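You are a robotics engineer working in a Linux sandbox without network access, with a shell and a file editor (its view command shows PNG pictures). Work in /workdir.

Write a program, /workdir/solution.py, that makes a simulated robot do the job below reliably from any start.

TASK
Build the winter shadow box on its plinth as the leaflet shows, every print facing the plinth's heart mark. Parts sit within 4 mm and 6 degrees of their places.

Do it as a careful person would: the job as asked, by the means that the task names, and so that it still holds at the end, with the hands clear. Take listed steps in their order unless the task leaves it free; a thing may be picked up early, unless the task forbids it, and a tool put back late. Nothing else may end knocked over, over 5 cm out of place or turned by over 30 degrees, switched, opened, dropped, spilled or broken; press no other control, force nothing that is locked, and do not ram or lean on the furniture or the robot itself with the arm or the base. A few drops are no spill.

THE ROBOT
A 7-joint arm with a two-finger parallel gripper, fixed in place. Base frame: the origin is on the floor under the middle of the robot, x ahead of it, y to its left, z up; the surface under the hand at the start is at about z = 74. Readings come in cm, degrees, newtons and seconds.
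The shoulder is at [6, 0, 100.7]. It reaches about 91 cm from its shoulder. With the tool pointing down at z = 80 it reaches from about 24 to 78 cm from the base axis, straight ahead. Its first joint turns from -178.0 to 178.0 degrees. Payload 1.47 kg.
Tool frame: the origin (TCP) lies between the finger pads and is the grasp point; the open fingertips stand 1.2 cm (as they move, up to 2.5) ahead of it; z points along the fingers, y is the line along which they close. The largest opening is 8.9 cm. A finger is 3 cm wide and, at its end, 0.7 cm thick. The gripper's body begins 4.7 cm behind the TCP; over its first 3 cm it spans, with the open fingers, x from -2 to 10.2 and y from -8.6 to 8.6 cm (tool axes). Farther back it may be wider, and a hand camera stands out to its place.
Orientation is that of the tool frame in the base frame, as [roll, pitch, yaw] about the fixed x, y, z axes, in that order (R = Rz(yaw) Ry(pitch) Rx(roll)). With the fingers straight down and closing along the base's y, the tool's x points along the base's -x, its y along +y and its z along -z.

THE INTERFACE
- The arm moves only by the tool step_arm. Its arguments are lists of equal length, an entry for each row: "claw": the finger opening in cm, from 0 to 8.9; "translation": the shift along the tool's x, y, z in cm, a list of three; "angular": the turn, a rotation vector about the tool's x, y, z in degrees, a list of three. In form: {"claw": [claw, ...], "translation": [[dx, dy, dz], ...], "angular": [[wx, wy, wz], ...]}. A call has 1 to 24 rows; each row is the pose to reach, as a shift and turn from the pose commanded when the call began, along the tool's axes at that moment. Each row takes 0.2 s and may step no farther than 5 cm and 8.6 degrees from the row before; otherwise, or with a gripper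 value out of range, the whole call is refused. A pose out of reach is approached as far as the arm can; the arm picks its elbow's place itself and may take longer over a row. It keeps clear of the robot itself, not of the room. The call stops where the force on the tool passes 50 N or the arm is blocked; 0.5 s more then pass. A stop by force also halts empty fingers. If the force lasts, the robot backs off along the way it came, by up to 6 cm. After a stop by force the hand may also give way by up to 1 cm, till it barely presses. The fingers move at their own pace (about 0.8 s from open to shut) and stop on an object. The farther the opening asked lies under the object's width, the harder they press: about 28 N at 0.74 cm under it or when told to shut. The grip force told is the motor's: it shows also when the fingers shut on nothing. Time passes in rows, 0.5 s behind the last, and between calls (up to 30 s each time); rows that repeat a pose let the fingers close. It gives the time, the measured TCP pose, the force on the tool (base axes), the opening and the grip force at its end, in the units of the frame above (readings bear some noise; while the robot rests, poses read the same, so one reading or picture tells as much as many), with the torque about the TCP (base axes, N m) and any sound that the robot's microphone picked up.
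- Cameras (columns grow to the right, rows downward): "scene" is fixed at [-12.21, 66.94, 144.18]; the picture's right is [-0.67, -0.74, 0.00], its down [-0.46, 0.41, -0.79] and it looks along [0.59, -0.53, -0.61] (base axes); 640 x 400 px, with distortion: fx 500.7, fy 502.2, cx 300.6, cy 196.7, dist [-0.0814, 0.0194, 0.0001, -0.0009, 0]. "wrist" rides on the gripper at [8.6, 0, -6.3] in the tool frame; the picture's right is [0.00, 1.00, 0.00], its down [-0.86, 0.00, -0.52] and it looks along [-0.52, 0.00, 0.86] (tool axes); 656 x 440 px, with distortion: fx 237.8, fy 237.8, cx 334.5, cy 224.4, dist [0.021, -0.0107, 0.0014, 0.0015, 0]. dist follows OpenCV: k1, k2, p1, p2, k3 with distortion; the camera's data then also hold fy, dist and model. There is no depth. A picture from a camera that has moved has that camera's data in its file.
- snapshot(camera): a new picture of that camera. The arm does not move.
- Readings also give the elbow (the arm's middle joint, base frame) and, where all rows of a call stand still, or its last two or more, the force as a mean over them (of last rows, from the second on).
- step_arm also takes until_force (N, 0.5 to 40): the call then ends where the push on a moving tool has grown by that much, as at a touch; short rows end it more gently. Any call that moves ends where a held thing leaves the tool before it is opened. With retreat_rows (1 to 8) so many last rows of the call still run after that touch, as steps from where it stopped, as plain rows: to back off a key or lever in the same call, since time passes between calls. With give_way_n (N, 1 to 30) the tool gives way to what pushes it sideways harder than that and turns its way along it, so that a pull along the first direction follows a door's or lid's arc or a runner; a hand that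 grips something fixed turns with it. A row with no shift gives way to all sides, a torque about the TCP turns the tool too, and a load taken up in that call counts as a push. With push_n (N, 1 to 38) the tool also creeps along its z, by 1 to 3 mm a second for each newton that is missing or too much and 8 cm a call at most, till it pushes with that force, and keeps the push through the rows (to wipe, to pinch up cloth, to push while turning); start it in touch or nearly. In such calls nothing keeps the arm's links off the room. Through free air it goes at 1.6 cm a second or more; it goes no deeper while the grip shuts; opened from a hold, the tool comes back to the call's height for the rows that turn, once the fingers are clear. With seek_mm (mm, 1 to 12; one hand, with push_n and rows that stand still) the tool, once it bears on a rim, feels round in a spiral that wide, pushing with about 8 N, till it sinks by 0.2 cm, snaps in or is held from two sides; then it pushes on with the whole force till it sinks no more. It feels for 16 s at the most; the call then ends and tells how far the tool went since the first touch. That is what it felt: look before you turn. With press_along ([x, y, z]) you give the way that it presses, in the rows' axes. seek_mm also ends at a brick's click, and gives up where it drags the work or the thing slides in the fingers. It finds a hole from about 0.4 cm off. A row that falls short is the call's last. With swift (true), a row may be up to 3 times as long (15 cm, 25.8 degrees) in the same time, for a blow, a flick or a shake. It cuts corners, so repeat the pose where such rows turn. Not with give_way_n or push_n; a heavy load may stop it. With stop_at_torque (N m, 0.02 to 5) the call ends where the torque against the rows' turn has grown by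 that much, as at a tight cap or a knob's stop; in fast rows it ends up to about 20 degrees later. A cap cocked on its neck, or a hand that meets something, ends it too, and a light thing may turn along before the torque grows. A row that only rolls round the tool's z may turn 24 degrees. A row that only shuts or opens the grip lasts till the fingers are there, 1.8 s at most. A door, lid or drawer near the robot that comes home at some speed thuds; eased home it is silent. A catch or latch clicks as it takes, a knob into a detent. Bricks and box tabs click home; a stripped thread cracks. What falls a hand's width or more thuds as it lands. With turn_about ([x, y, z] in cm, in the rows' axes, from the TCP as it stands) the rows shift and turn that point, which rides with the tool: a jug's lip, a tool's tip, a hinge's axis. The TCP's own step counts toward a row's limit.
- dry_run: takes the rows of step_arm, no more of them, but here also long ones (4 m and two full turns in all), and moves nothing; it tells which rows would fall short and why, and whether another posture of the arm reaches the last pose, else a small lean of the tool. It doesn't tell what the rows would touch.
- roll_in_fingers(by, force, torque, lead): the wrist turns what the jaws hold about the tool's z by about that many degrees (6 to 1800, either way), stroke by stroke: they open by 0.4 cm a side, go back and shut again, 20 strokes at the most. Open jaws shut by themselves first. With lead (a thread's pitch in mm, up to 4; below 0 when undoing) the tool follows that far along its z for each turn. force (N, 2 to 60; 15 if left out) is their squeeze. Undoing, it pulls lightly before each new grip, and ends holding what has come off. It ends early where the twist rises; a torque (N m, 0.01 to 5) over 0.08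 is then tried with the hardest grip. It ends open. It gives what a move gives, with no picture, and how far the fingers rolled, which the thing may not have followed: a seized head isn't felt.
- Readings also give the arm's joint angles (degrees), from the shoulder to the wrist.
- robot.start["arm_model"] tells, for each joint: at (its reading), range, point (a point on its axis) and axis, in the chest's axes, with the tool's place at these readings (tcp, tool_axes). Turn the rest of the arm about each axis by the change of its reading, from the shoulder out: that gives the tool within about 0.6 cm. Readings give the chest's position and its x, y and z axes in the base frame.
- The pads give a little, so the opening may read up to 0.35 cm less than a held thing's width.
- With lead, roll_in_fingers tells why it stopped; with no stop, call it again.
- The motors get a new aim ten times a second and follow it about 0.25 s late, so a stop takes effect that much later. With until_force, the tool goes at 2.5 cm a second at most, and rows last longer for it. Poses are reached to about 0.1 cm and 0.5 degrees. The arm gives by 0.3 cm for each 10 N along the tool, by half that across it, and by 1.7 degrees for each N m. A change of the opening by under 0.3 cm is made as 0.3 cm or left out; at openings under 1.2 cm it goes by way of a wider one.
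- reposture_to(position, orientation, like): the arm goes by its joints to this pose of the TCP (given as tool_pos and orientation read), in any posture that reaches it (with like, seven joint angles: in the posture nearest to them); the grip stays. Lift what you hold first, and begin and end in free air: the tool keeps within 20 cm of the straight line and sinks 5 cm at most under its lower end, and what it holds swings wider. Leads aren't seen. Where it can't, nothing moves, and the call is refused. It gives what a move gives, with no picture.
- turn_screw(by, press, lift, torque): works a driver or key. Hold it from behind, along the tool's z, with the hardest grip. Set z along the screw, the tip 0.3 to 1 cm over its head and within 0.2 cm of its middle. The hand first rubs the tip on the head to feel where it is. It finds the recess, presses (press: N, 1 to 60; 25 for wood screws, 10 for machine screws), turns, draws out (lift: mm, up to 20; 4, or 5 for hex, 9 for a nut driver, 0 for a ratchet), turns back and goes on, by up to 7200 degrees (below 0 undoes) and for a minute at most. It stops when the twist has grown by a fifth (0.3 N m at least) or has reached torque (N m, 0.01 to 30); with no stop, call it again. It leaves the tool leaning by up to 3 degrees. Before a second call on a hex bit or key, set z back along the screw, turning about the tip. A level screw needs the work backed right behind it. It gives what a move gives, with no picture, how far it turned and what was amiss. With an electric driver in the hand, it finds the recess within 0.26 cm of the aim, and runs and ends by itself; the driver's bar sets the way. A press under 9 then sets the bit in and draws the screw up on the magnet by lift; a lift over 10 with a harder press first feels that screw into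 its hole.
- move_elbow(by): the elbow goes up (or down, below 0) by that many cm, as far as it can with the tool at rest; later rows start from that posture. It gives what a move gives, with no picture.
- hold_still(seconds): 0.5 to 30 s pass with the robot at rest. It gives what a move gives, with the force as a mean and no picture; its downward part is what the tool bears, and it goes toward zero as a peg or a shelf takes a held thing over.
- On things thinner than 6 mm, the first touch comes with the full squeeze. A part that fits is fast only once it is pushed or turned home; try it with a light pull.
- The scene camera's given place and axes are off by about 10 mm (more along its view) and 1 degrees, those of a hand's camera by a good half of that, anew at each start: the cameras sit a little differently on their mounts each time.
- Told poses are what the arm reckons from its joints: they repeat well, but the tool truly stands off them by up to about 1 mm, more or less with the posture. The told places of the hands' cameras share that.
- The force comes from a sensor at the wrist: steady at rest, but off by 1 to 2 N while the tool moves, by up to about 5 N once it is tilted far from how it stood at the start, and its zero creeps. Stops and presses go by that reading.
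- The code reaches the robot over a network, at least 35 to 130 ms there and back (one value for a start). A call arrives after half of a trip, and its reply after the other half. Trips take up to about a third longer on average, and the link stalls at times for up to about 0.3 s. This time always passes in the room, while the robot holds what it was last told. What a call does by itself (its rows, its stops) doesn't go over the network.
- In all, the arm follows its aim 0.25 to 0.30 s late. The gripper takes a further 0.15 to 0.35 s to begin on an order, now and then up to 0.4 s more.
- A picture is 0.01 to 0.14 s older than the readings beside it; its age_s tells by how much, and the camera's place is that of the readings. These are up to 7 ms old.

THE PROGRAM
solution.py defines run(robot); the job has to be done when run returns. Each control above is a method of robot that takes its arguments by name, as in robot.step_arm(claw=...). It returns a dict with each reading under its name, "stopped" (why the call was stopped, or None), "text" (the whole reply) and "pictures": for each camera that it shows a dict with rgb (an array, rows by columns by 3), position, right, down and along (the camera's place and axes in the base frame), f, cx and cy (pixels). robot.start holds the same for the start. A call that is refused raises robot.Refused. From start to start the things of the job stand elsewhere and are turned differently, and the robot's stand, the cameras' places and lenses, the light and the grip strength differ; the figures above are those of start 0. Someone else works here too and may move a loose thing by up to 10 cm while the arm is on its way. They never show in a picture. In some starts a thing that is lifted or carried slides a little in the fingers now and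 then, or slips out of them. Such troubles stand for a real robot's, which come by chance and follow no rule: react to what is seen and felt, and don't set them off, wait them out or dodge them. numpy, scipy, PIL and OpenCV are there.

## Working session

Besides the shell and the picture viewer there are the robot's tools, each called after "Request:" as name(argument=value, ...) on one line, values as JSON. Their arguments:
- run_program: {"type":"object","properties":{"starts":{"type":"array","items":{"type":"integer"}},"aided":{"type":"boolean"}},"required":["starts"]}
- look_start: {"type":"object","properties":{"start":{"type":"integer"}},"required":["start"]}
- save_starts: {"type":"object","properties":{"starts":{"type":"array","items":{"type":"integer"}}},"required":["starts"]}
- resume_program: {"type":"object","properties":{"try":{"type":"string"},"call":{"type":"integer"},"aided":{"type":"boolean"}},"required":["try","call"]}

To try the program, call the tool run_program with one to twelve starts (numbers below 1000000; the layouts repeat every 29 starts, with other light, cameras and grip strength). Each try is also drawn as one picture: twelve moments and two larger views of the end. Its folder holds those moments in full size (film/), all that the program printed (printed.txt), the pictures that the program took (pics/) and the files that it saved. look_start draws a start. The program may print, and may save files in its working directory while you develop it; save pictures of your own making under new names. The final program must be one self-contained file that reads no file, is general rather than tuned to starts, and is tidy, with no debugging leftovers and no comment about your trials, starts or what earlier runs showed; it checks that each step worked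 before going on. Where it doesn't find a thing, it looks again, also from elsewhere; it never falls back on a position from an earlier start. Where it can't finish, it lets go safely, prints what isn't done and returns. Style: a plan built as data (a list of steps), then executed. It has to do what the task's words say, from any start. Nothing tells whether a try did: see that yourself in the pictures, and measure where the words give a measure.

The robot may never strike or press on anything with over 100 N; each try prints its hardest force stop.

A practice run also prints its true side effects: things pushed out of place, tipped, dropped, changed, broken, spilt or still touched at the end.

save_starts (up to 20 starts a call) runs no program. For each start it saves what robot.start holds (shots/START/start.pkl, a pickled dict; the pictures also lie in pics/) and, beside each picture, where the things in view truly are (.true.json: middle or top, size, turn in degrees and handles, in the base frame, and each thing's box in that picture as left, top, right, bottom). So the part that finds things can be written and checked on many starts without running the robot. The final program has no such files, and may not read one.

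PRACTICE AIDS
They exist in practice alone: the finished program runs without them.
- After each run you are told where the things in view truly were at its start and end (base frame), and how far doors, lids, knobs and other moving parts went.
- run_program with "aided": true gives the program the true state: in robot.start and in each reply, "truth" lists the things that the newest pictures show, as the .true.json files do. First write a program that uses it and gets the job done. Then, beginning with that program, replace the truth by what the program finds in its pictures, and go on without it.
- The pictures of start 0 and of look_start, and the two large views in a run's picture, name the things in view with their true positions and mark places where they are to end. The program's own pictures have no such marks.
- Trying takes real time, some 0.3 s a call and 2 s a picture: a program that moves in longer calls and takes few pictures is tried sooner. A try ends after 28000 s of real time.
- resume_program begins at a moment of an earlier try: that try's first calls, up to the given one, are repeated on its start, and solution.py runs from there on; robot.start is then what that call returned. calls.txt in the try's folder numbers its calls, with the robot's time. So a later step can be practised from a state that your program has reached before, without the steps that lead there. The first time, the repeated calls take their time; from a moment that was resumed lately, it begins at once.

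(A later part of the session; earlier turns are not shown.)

View /workdir/runs/040_start1025/film.png

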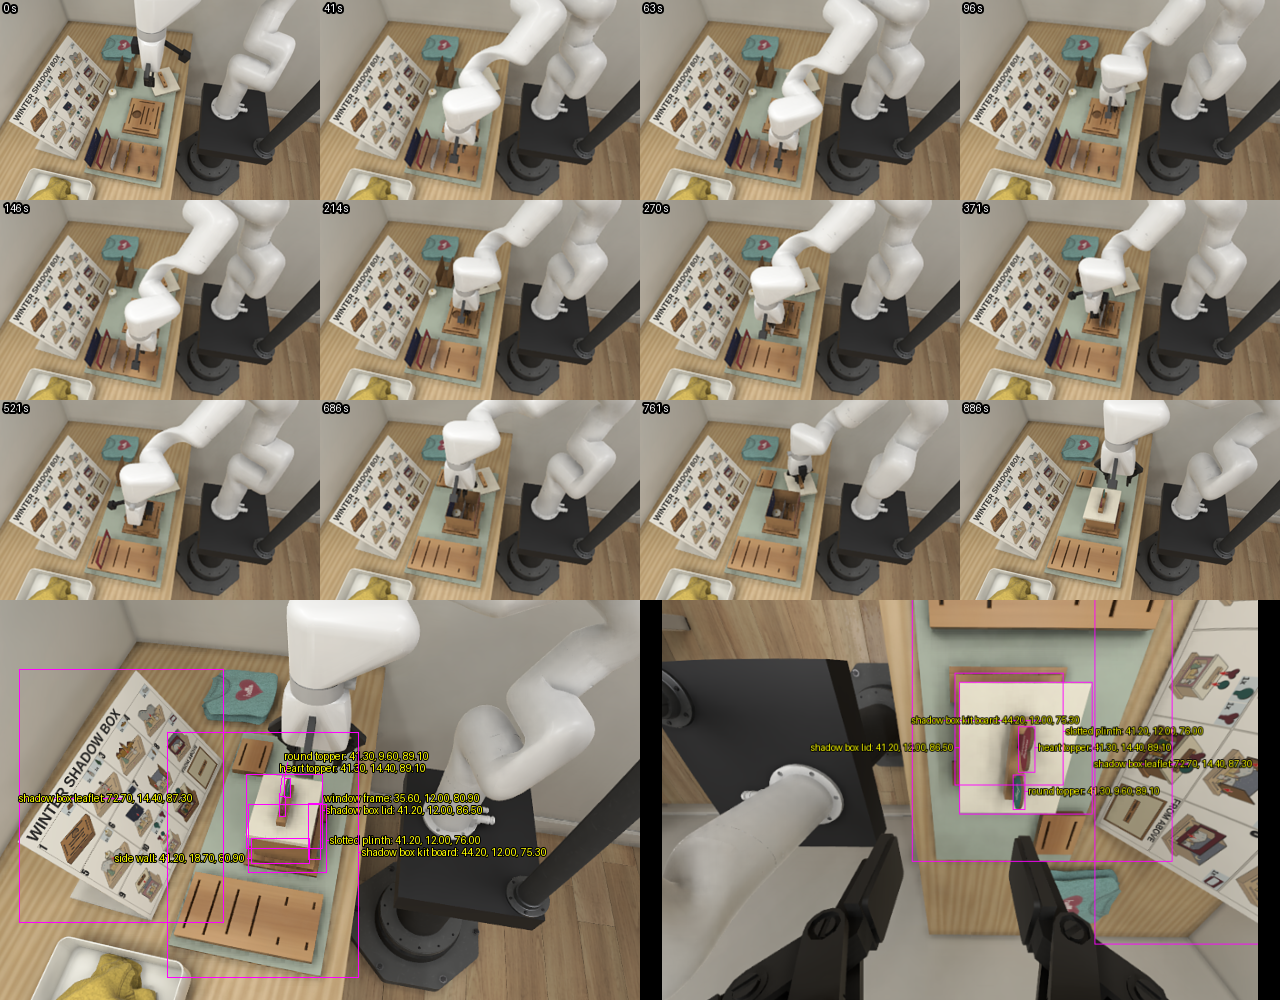

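View /workdir/v/verify_039_0.png

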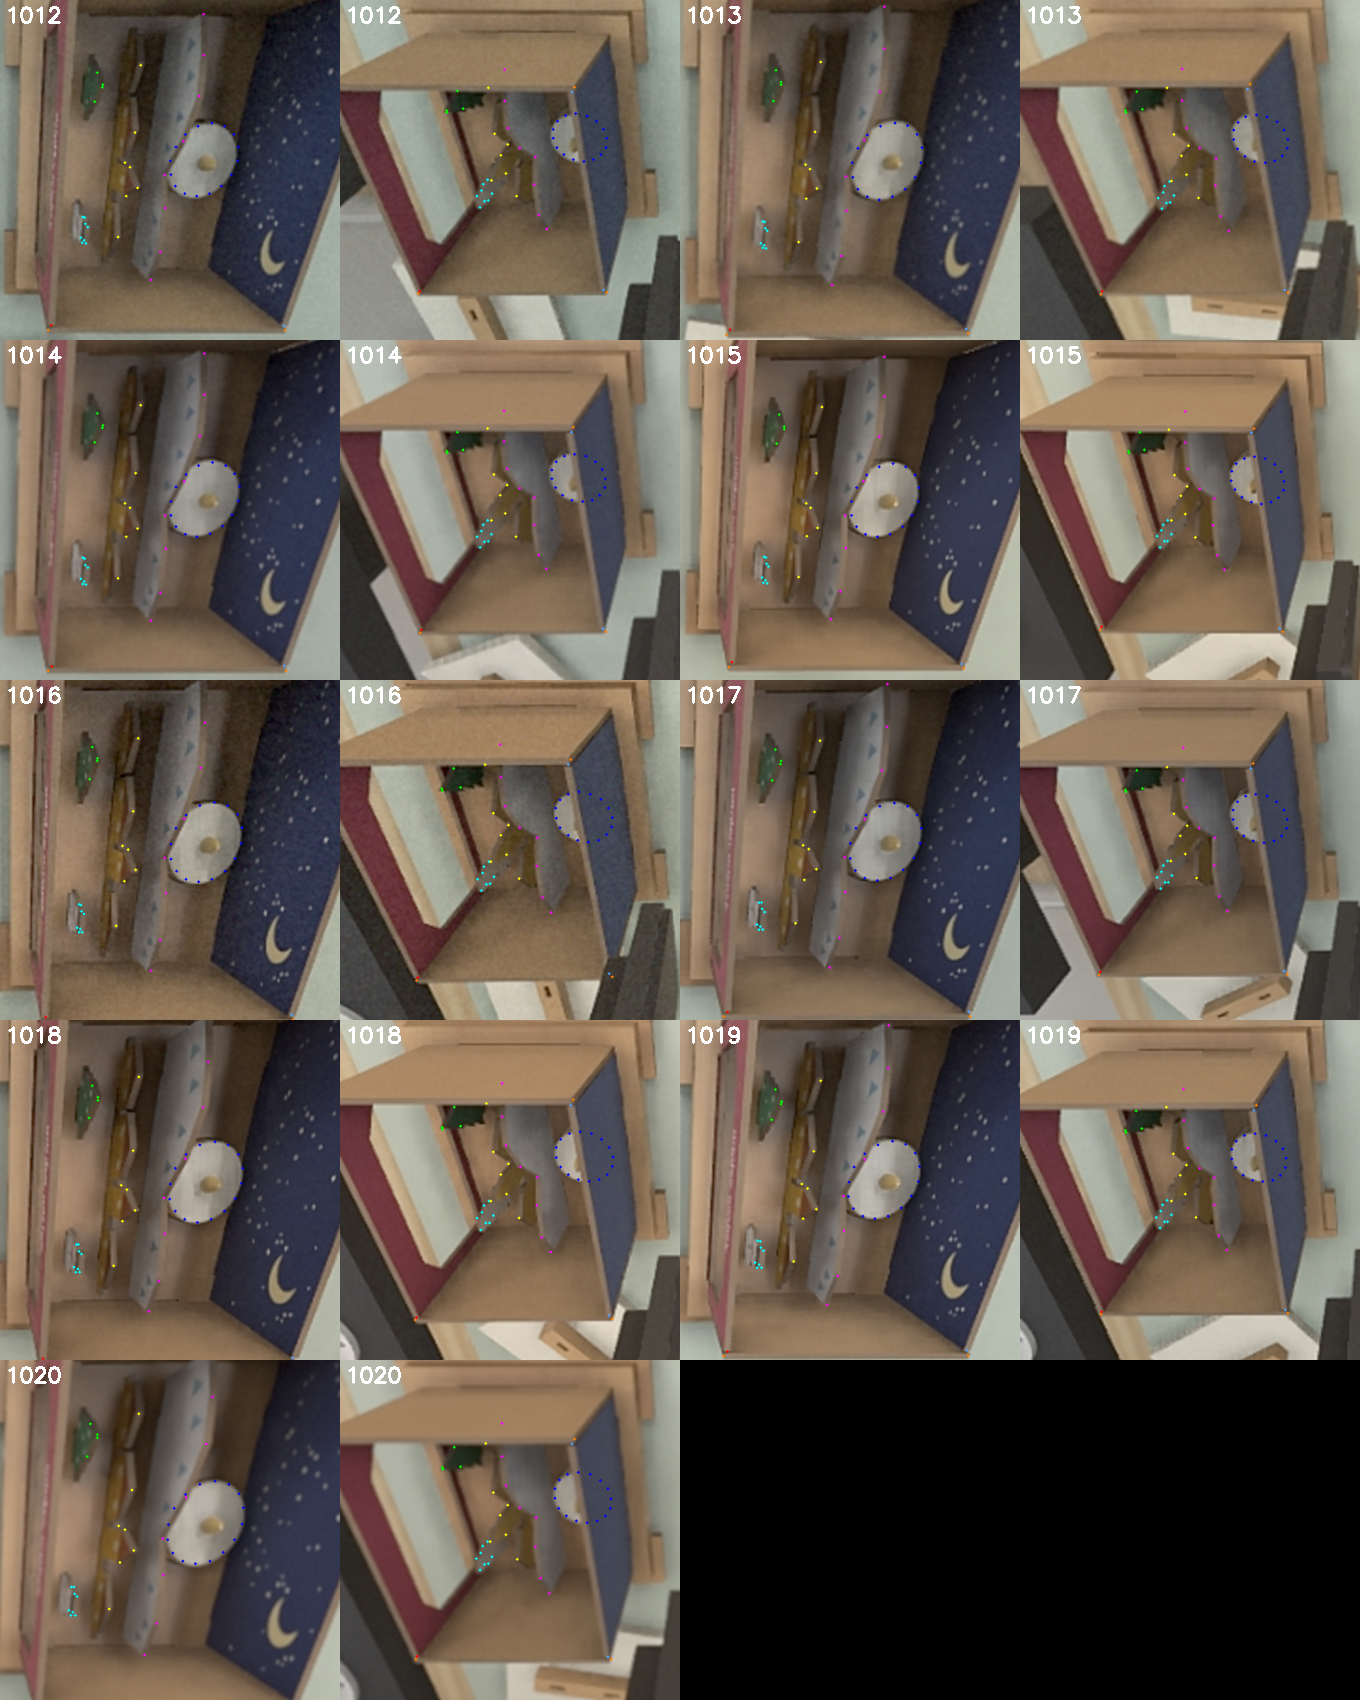

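View /workdir/v/verify_040_0.png

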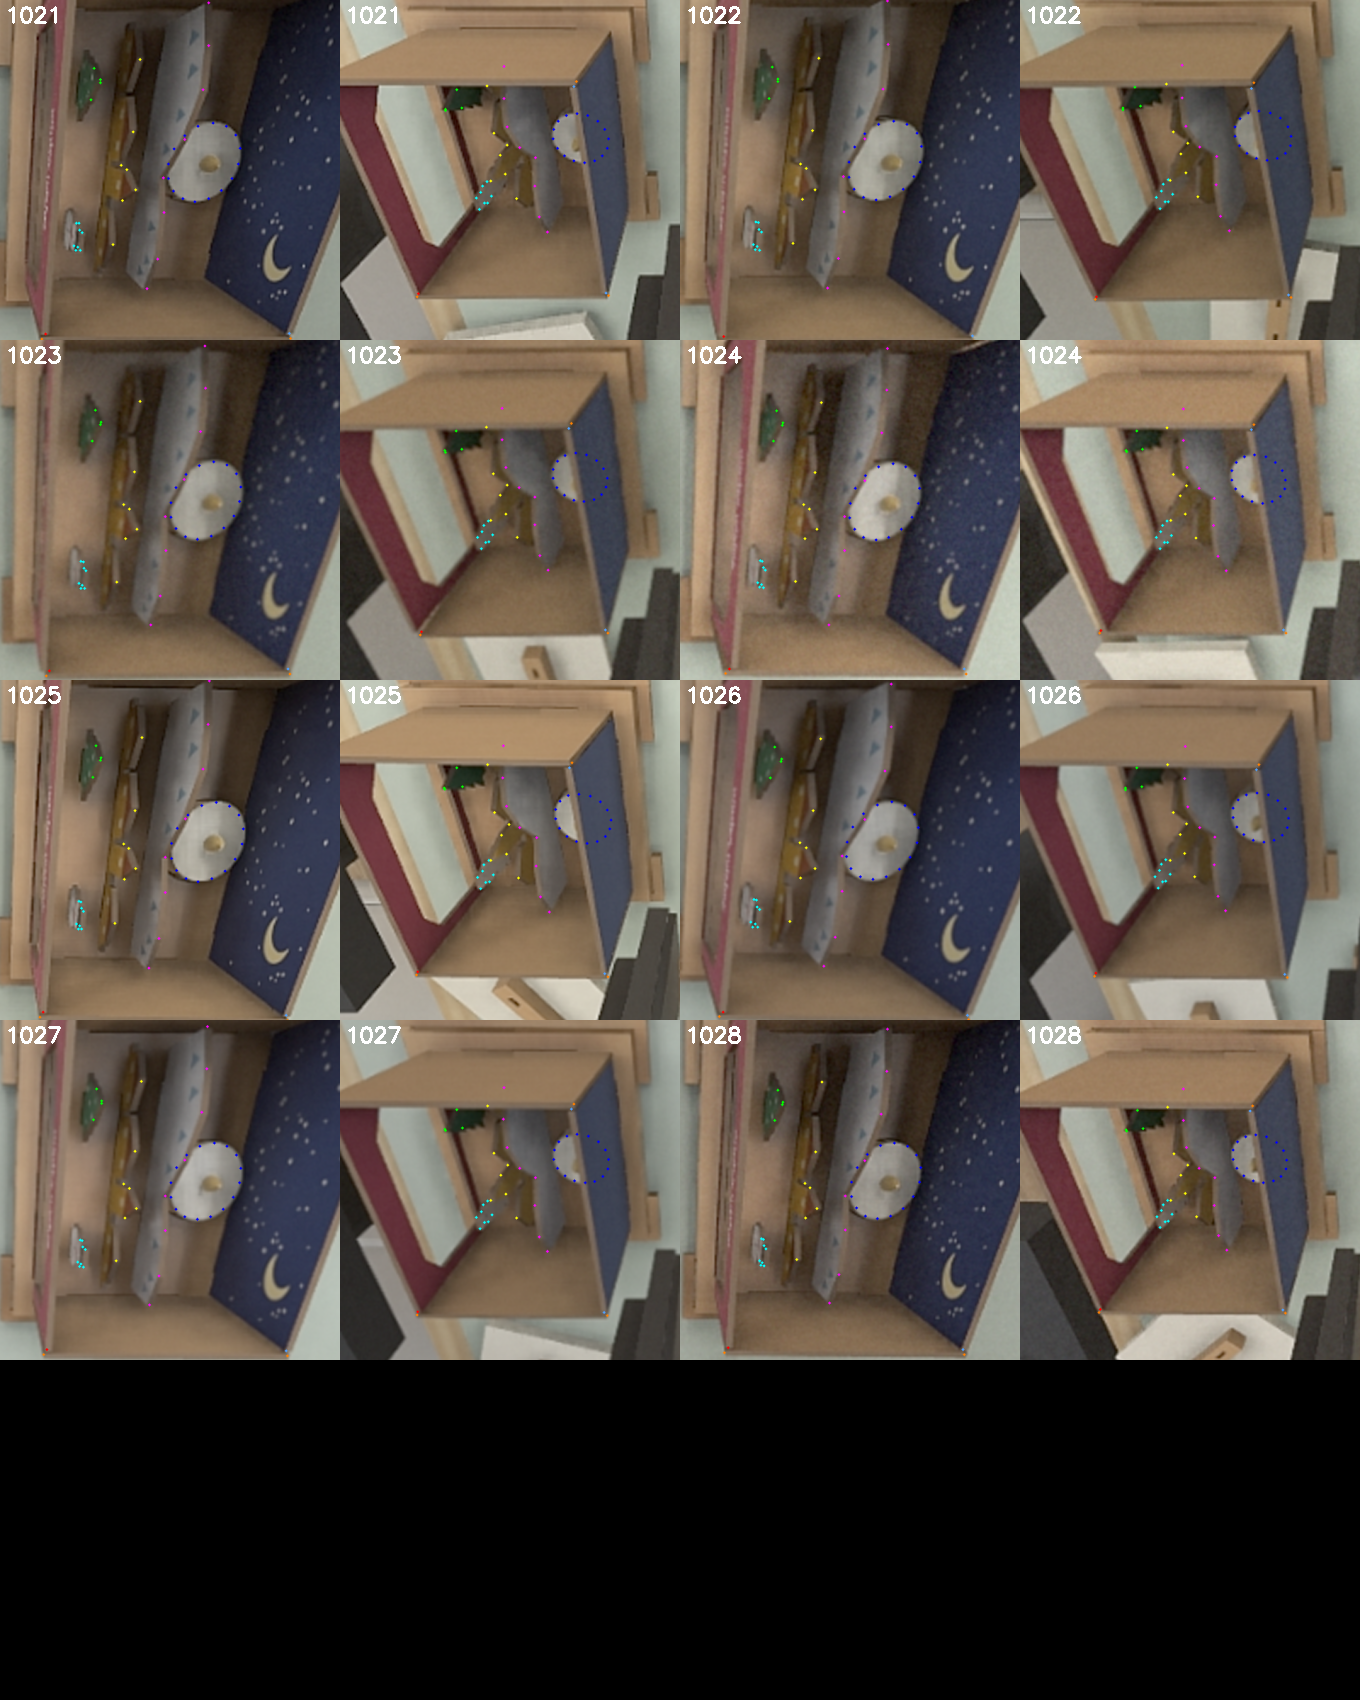

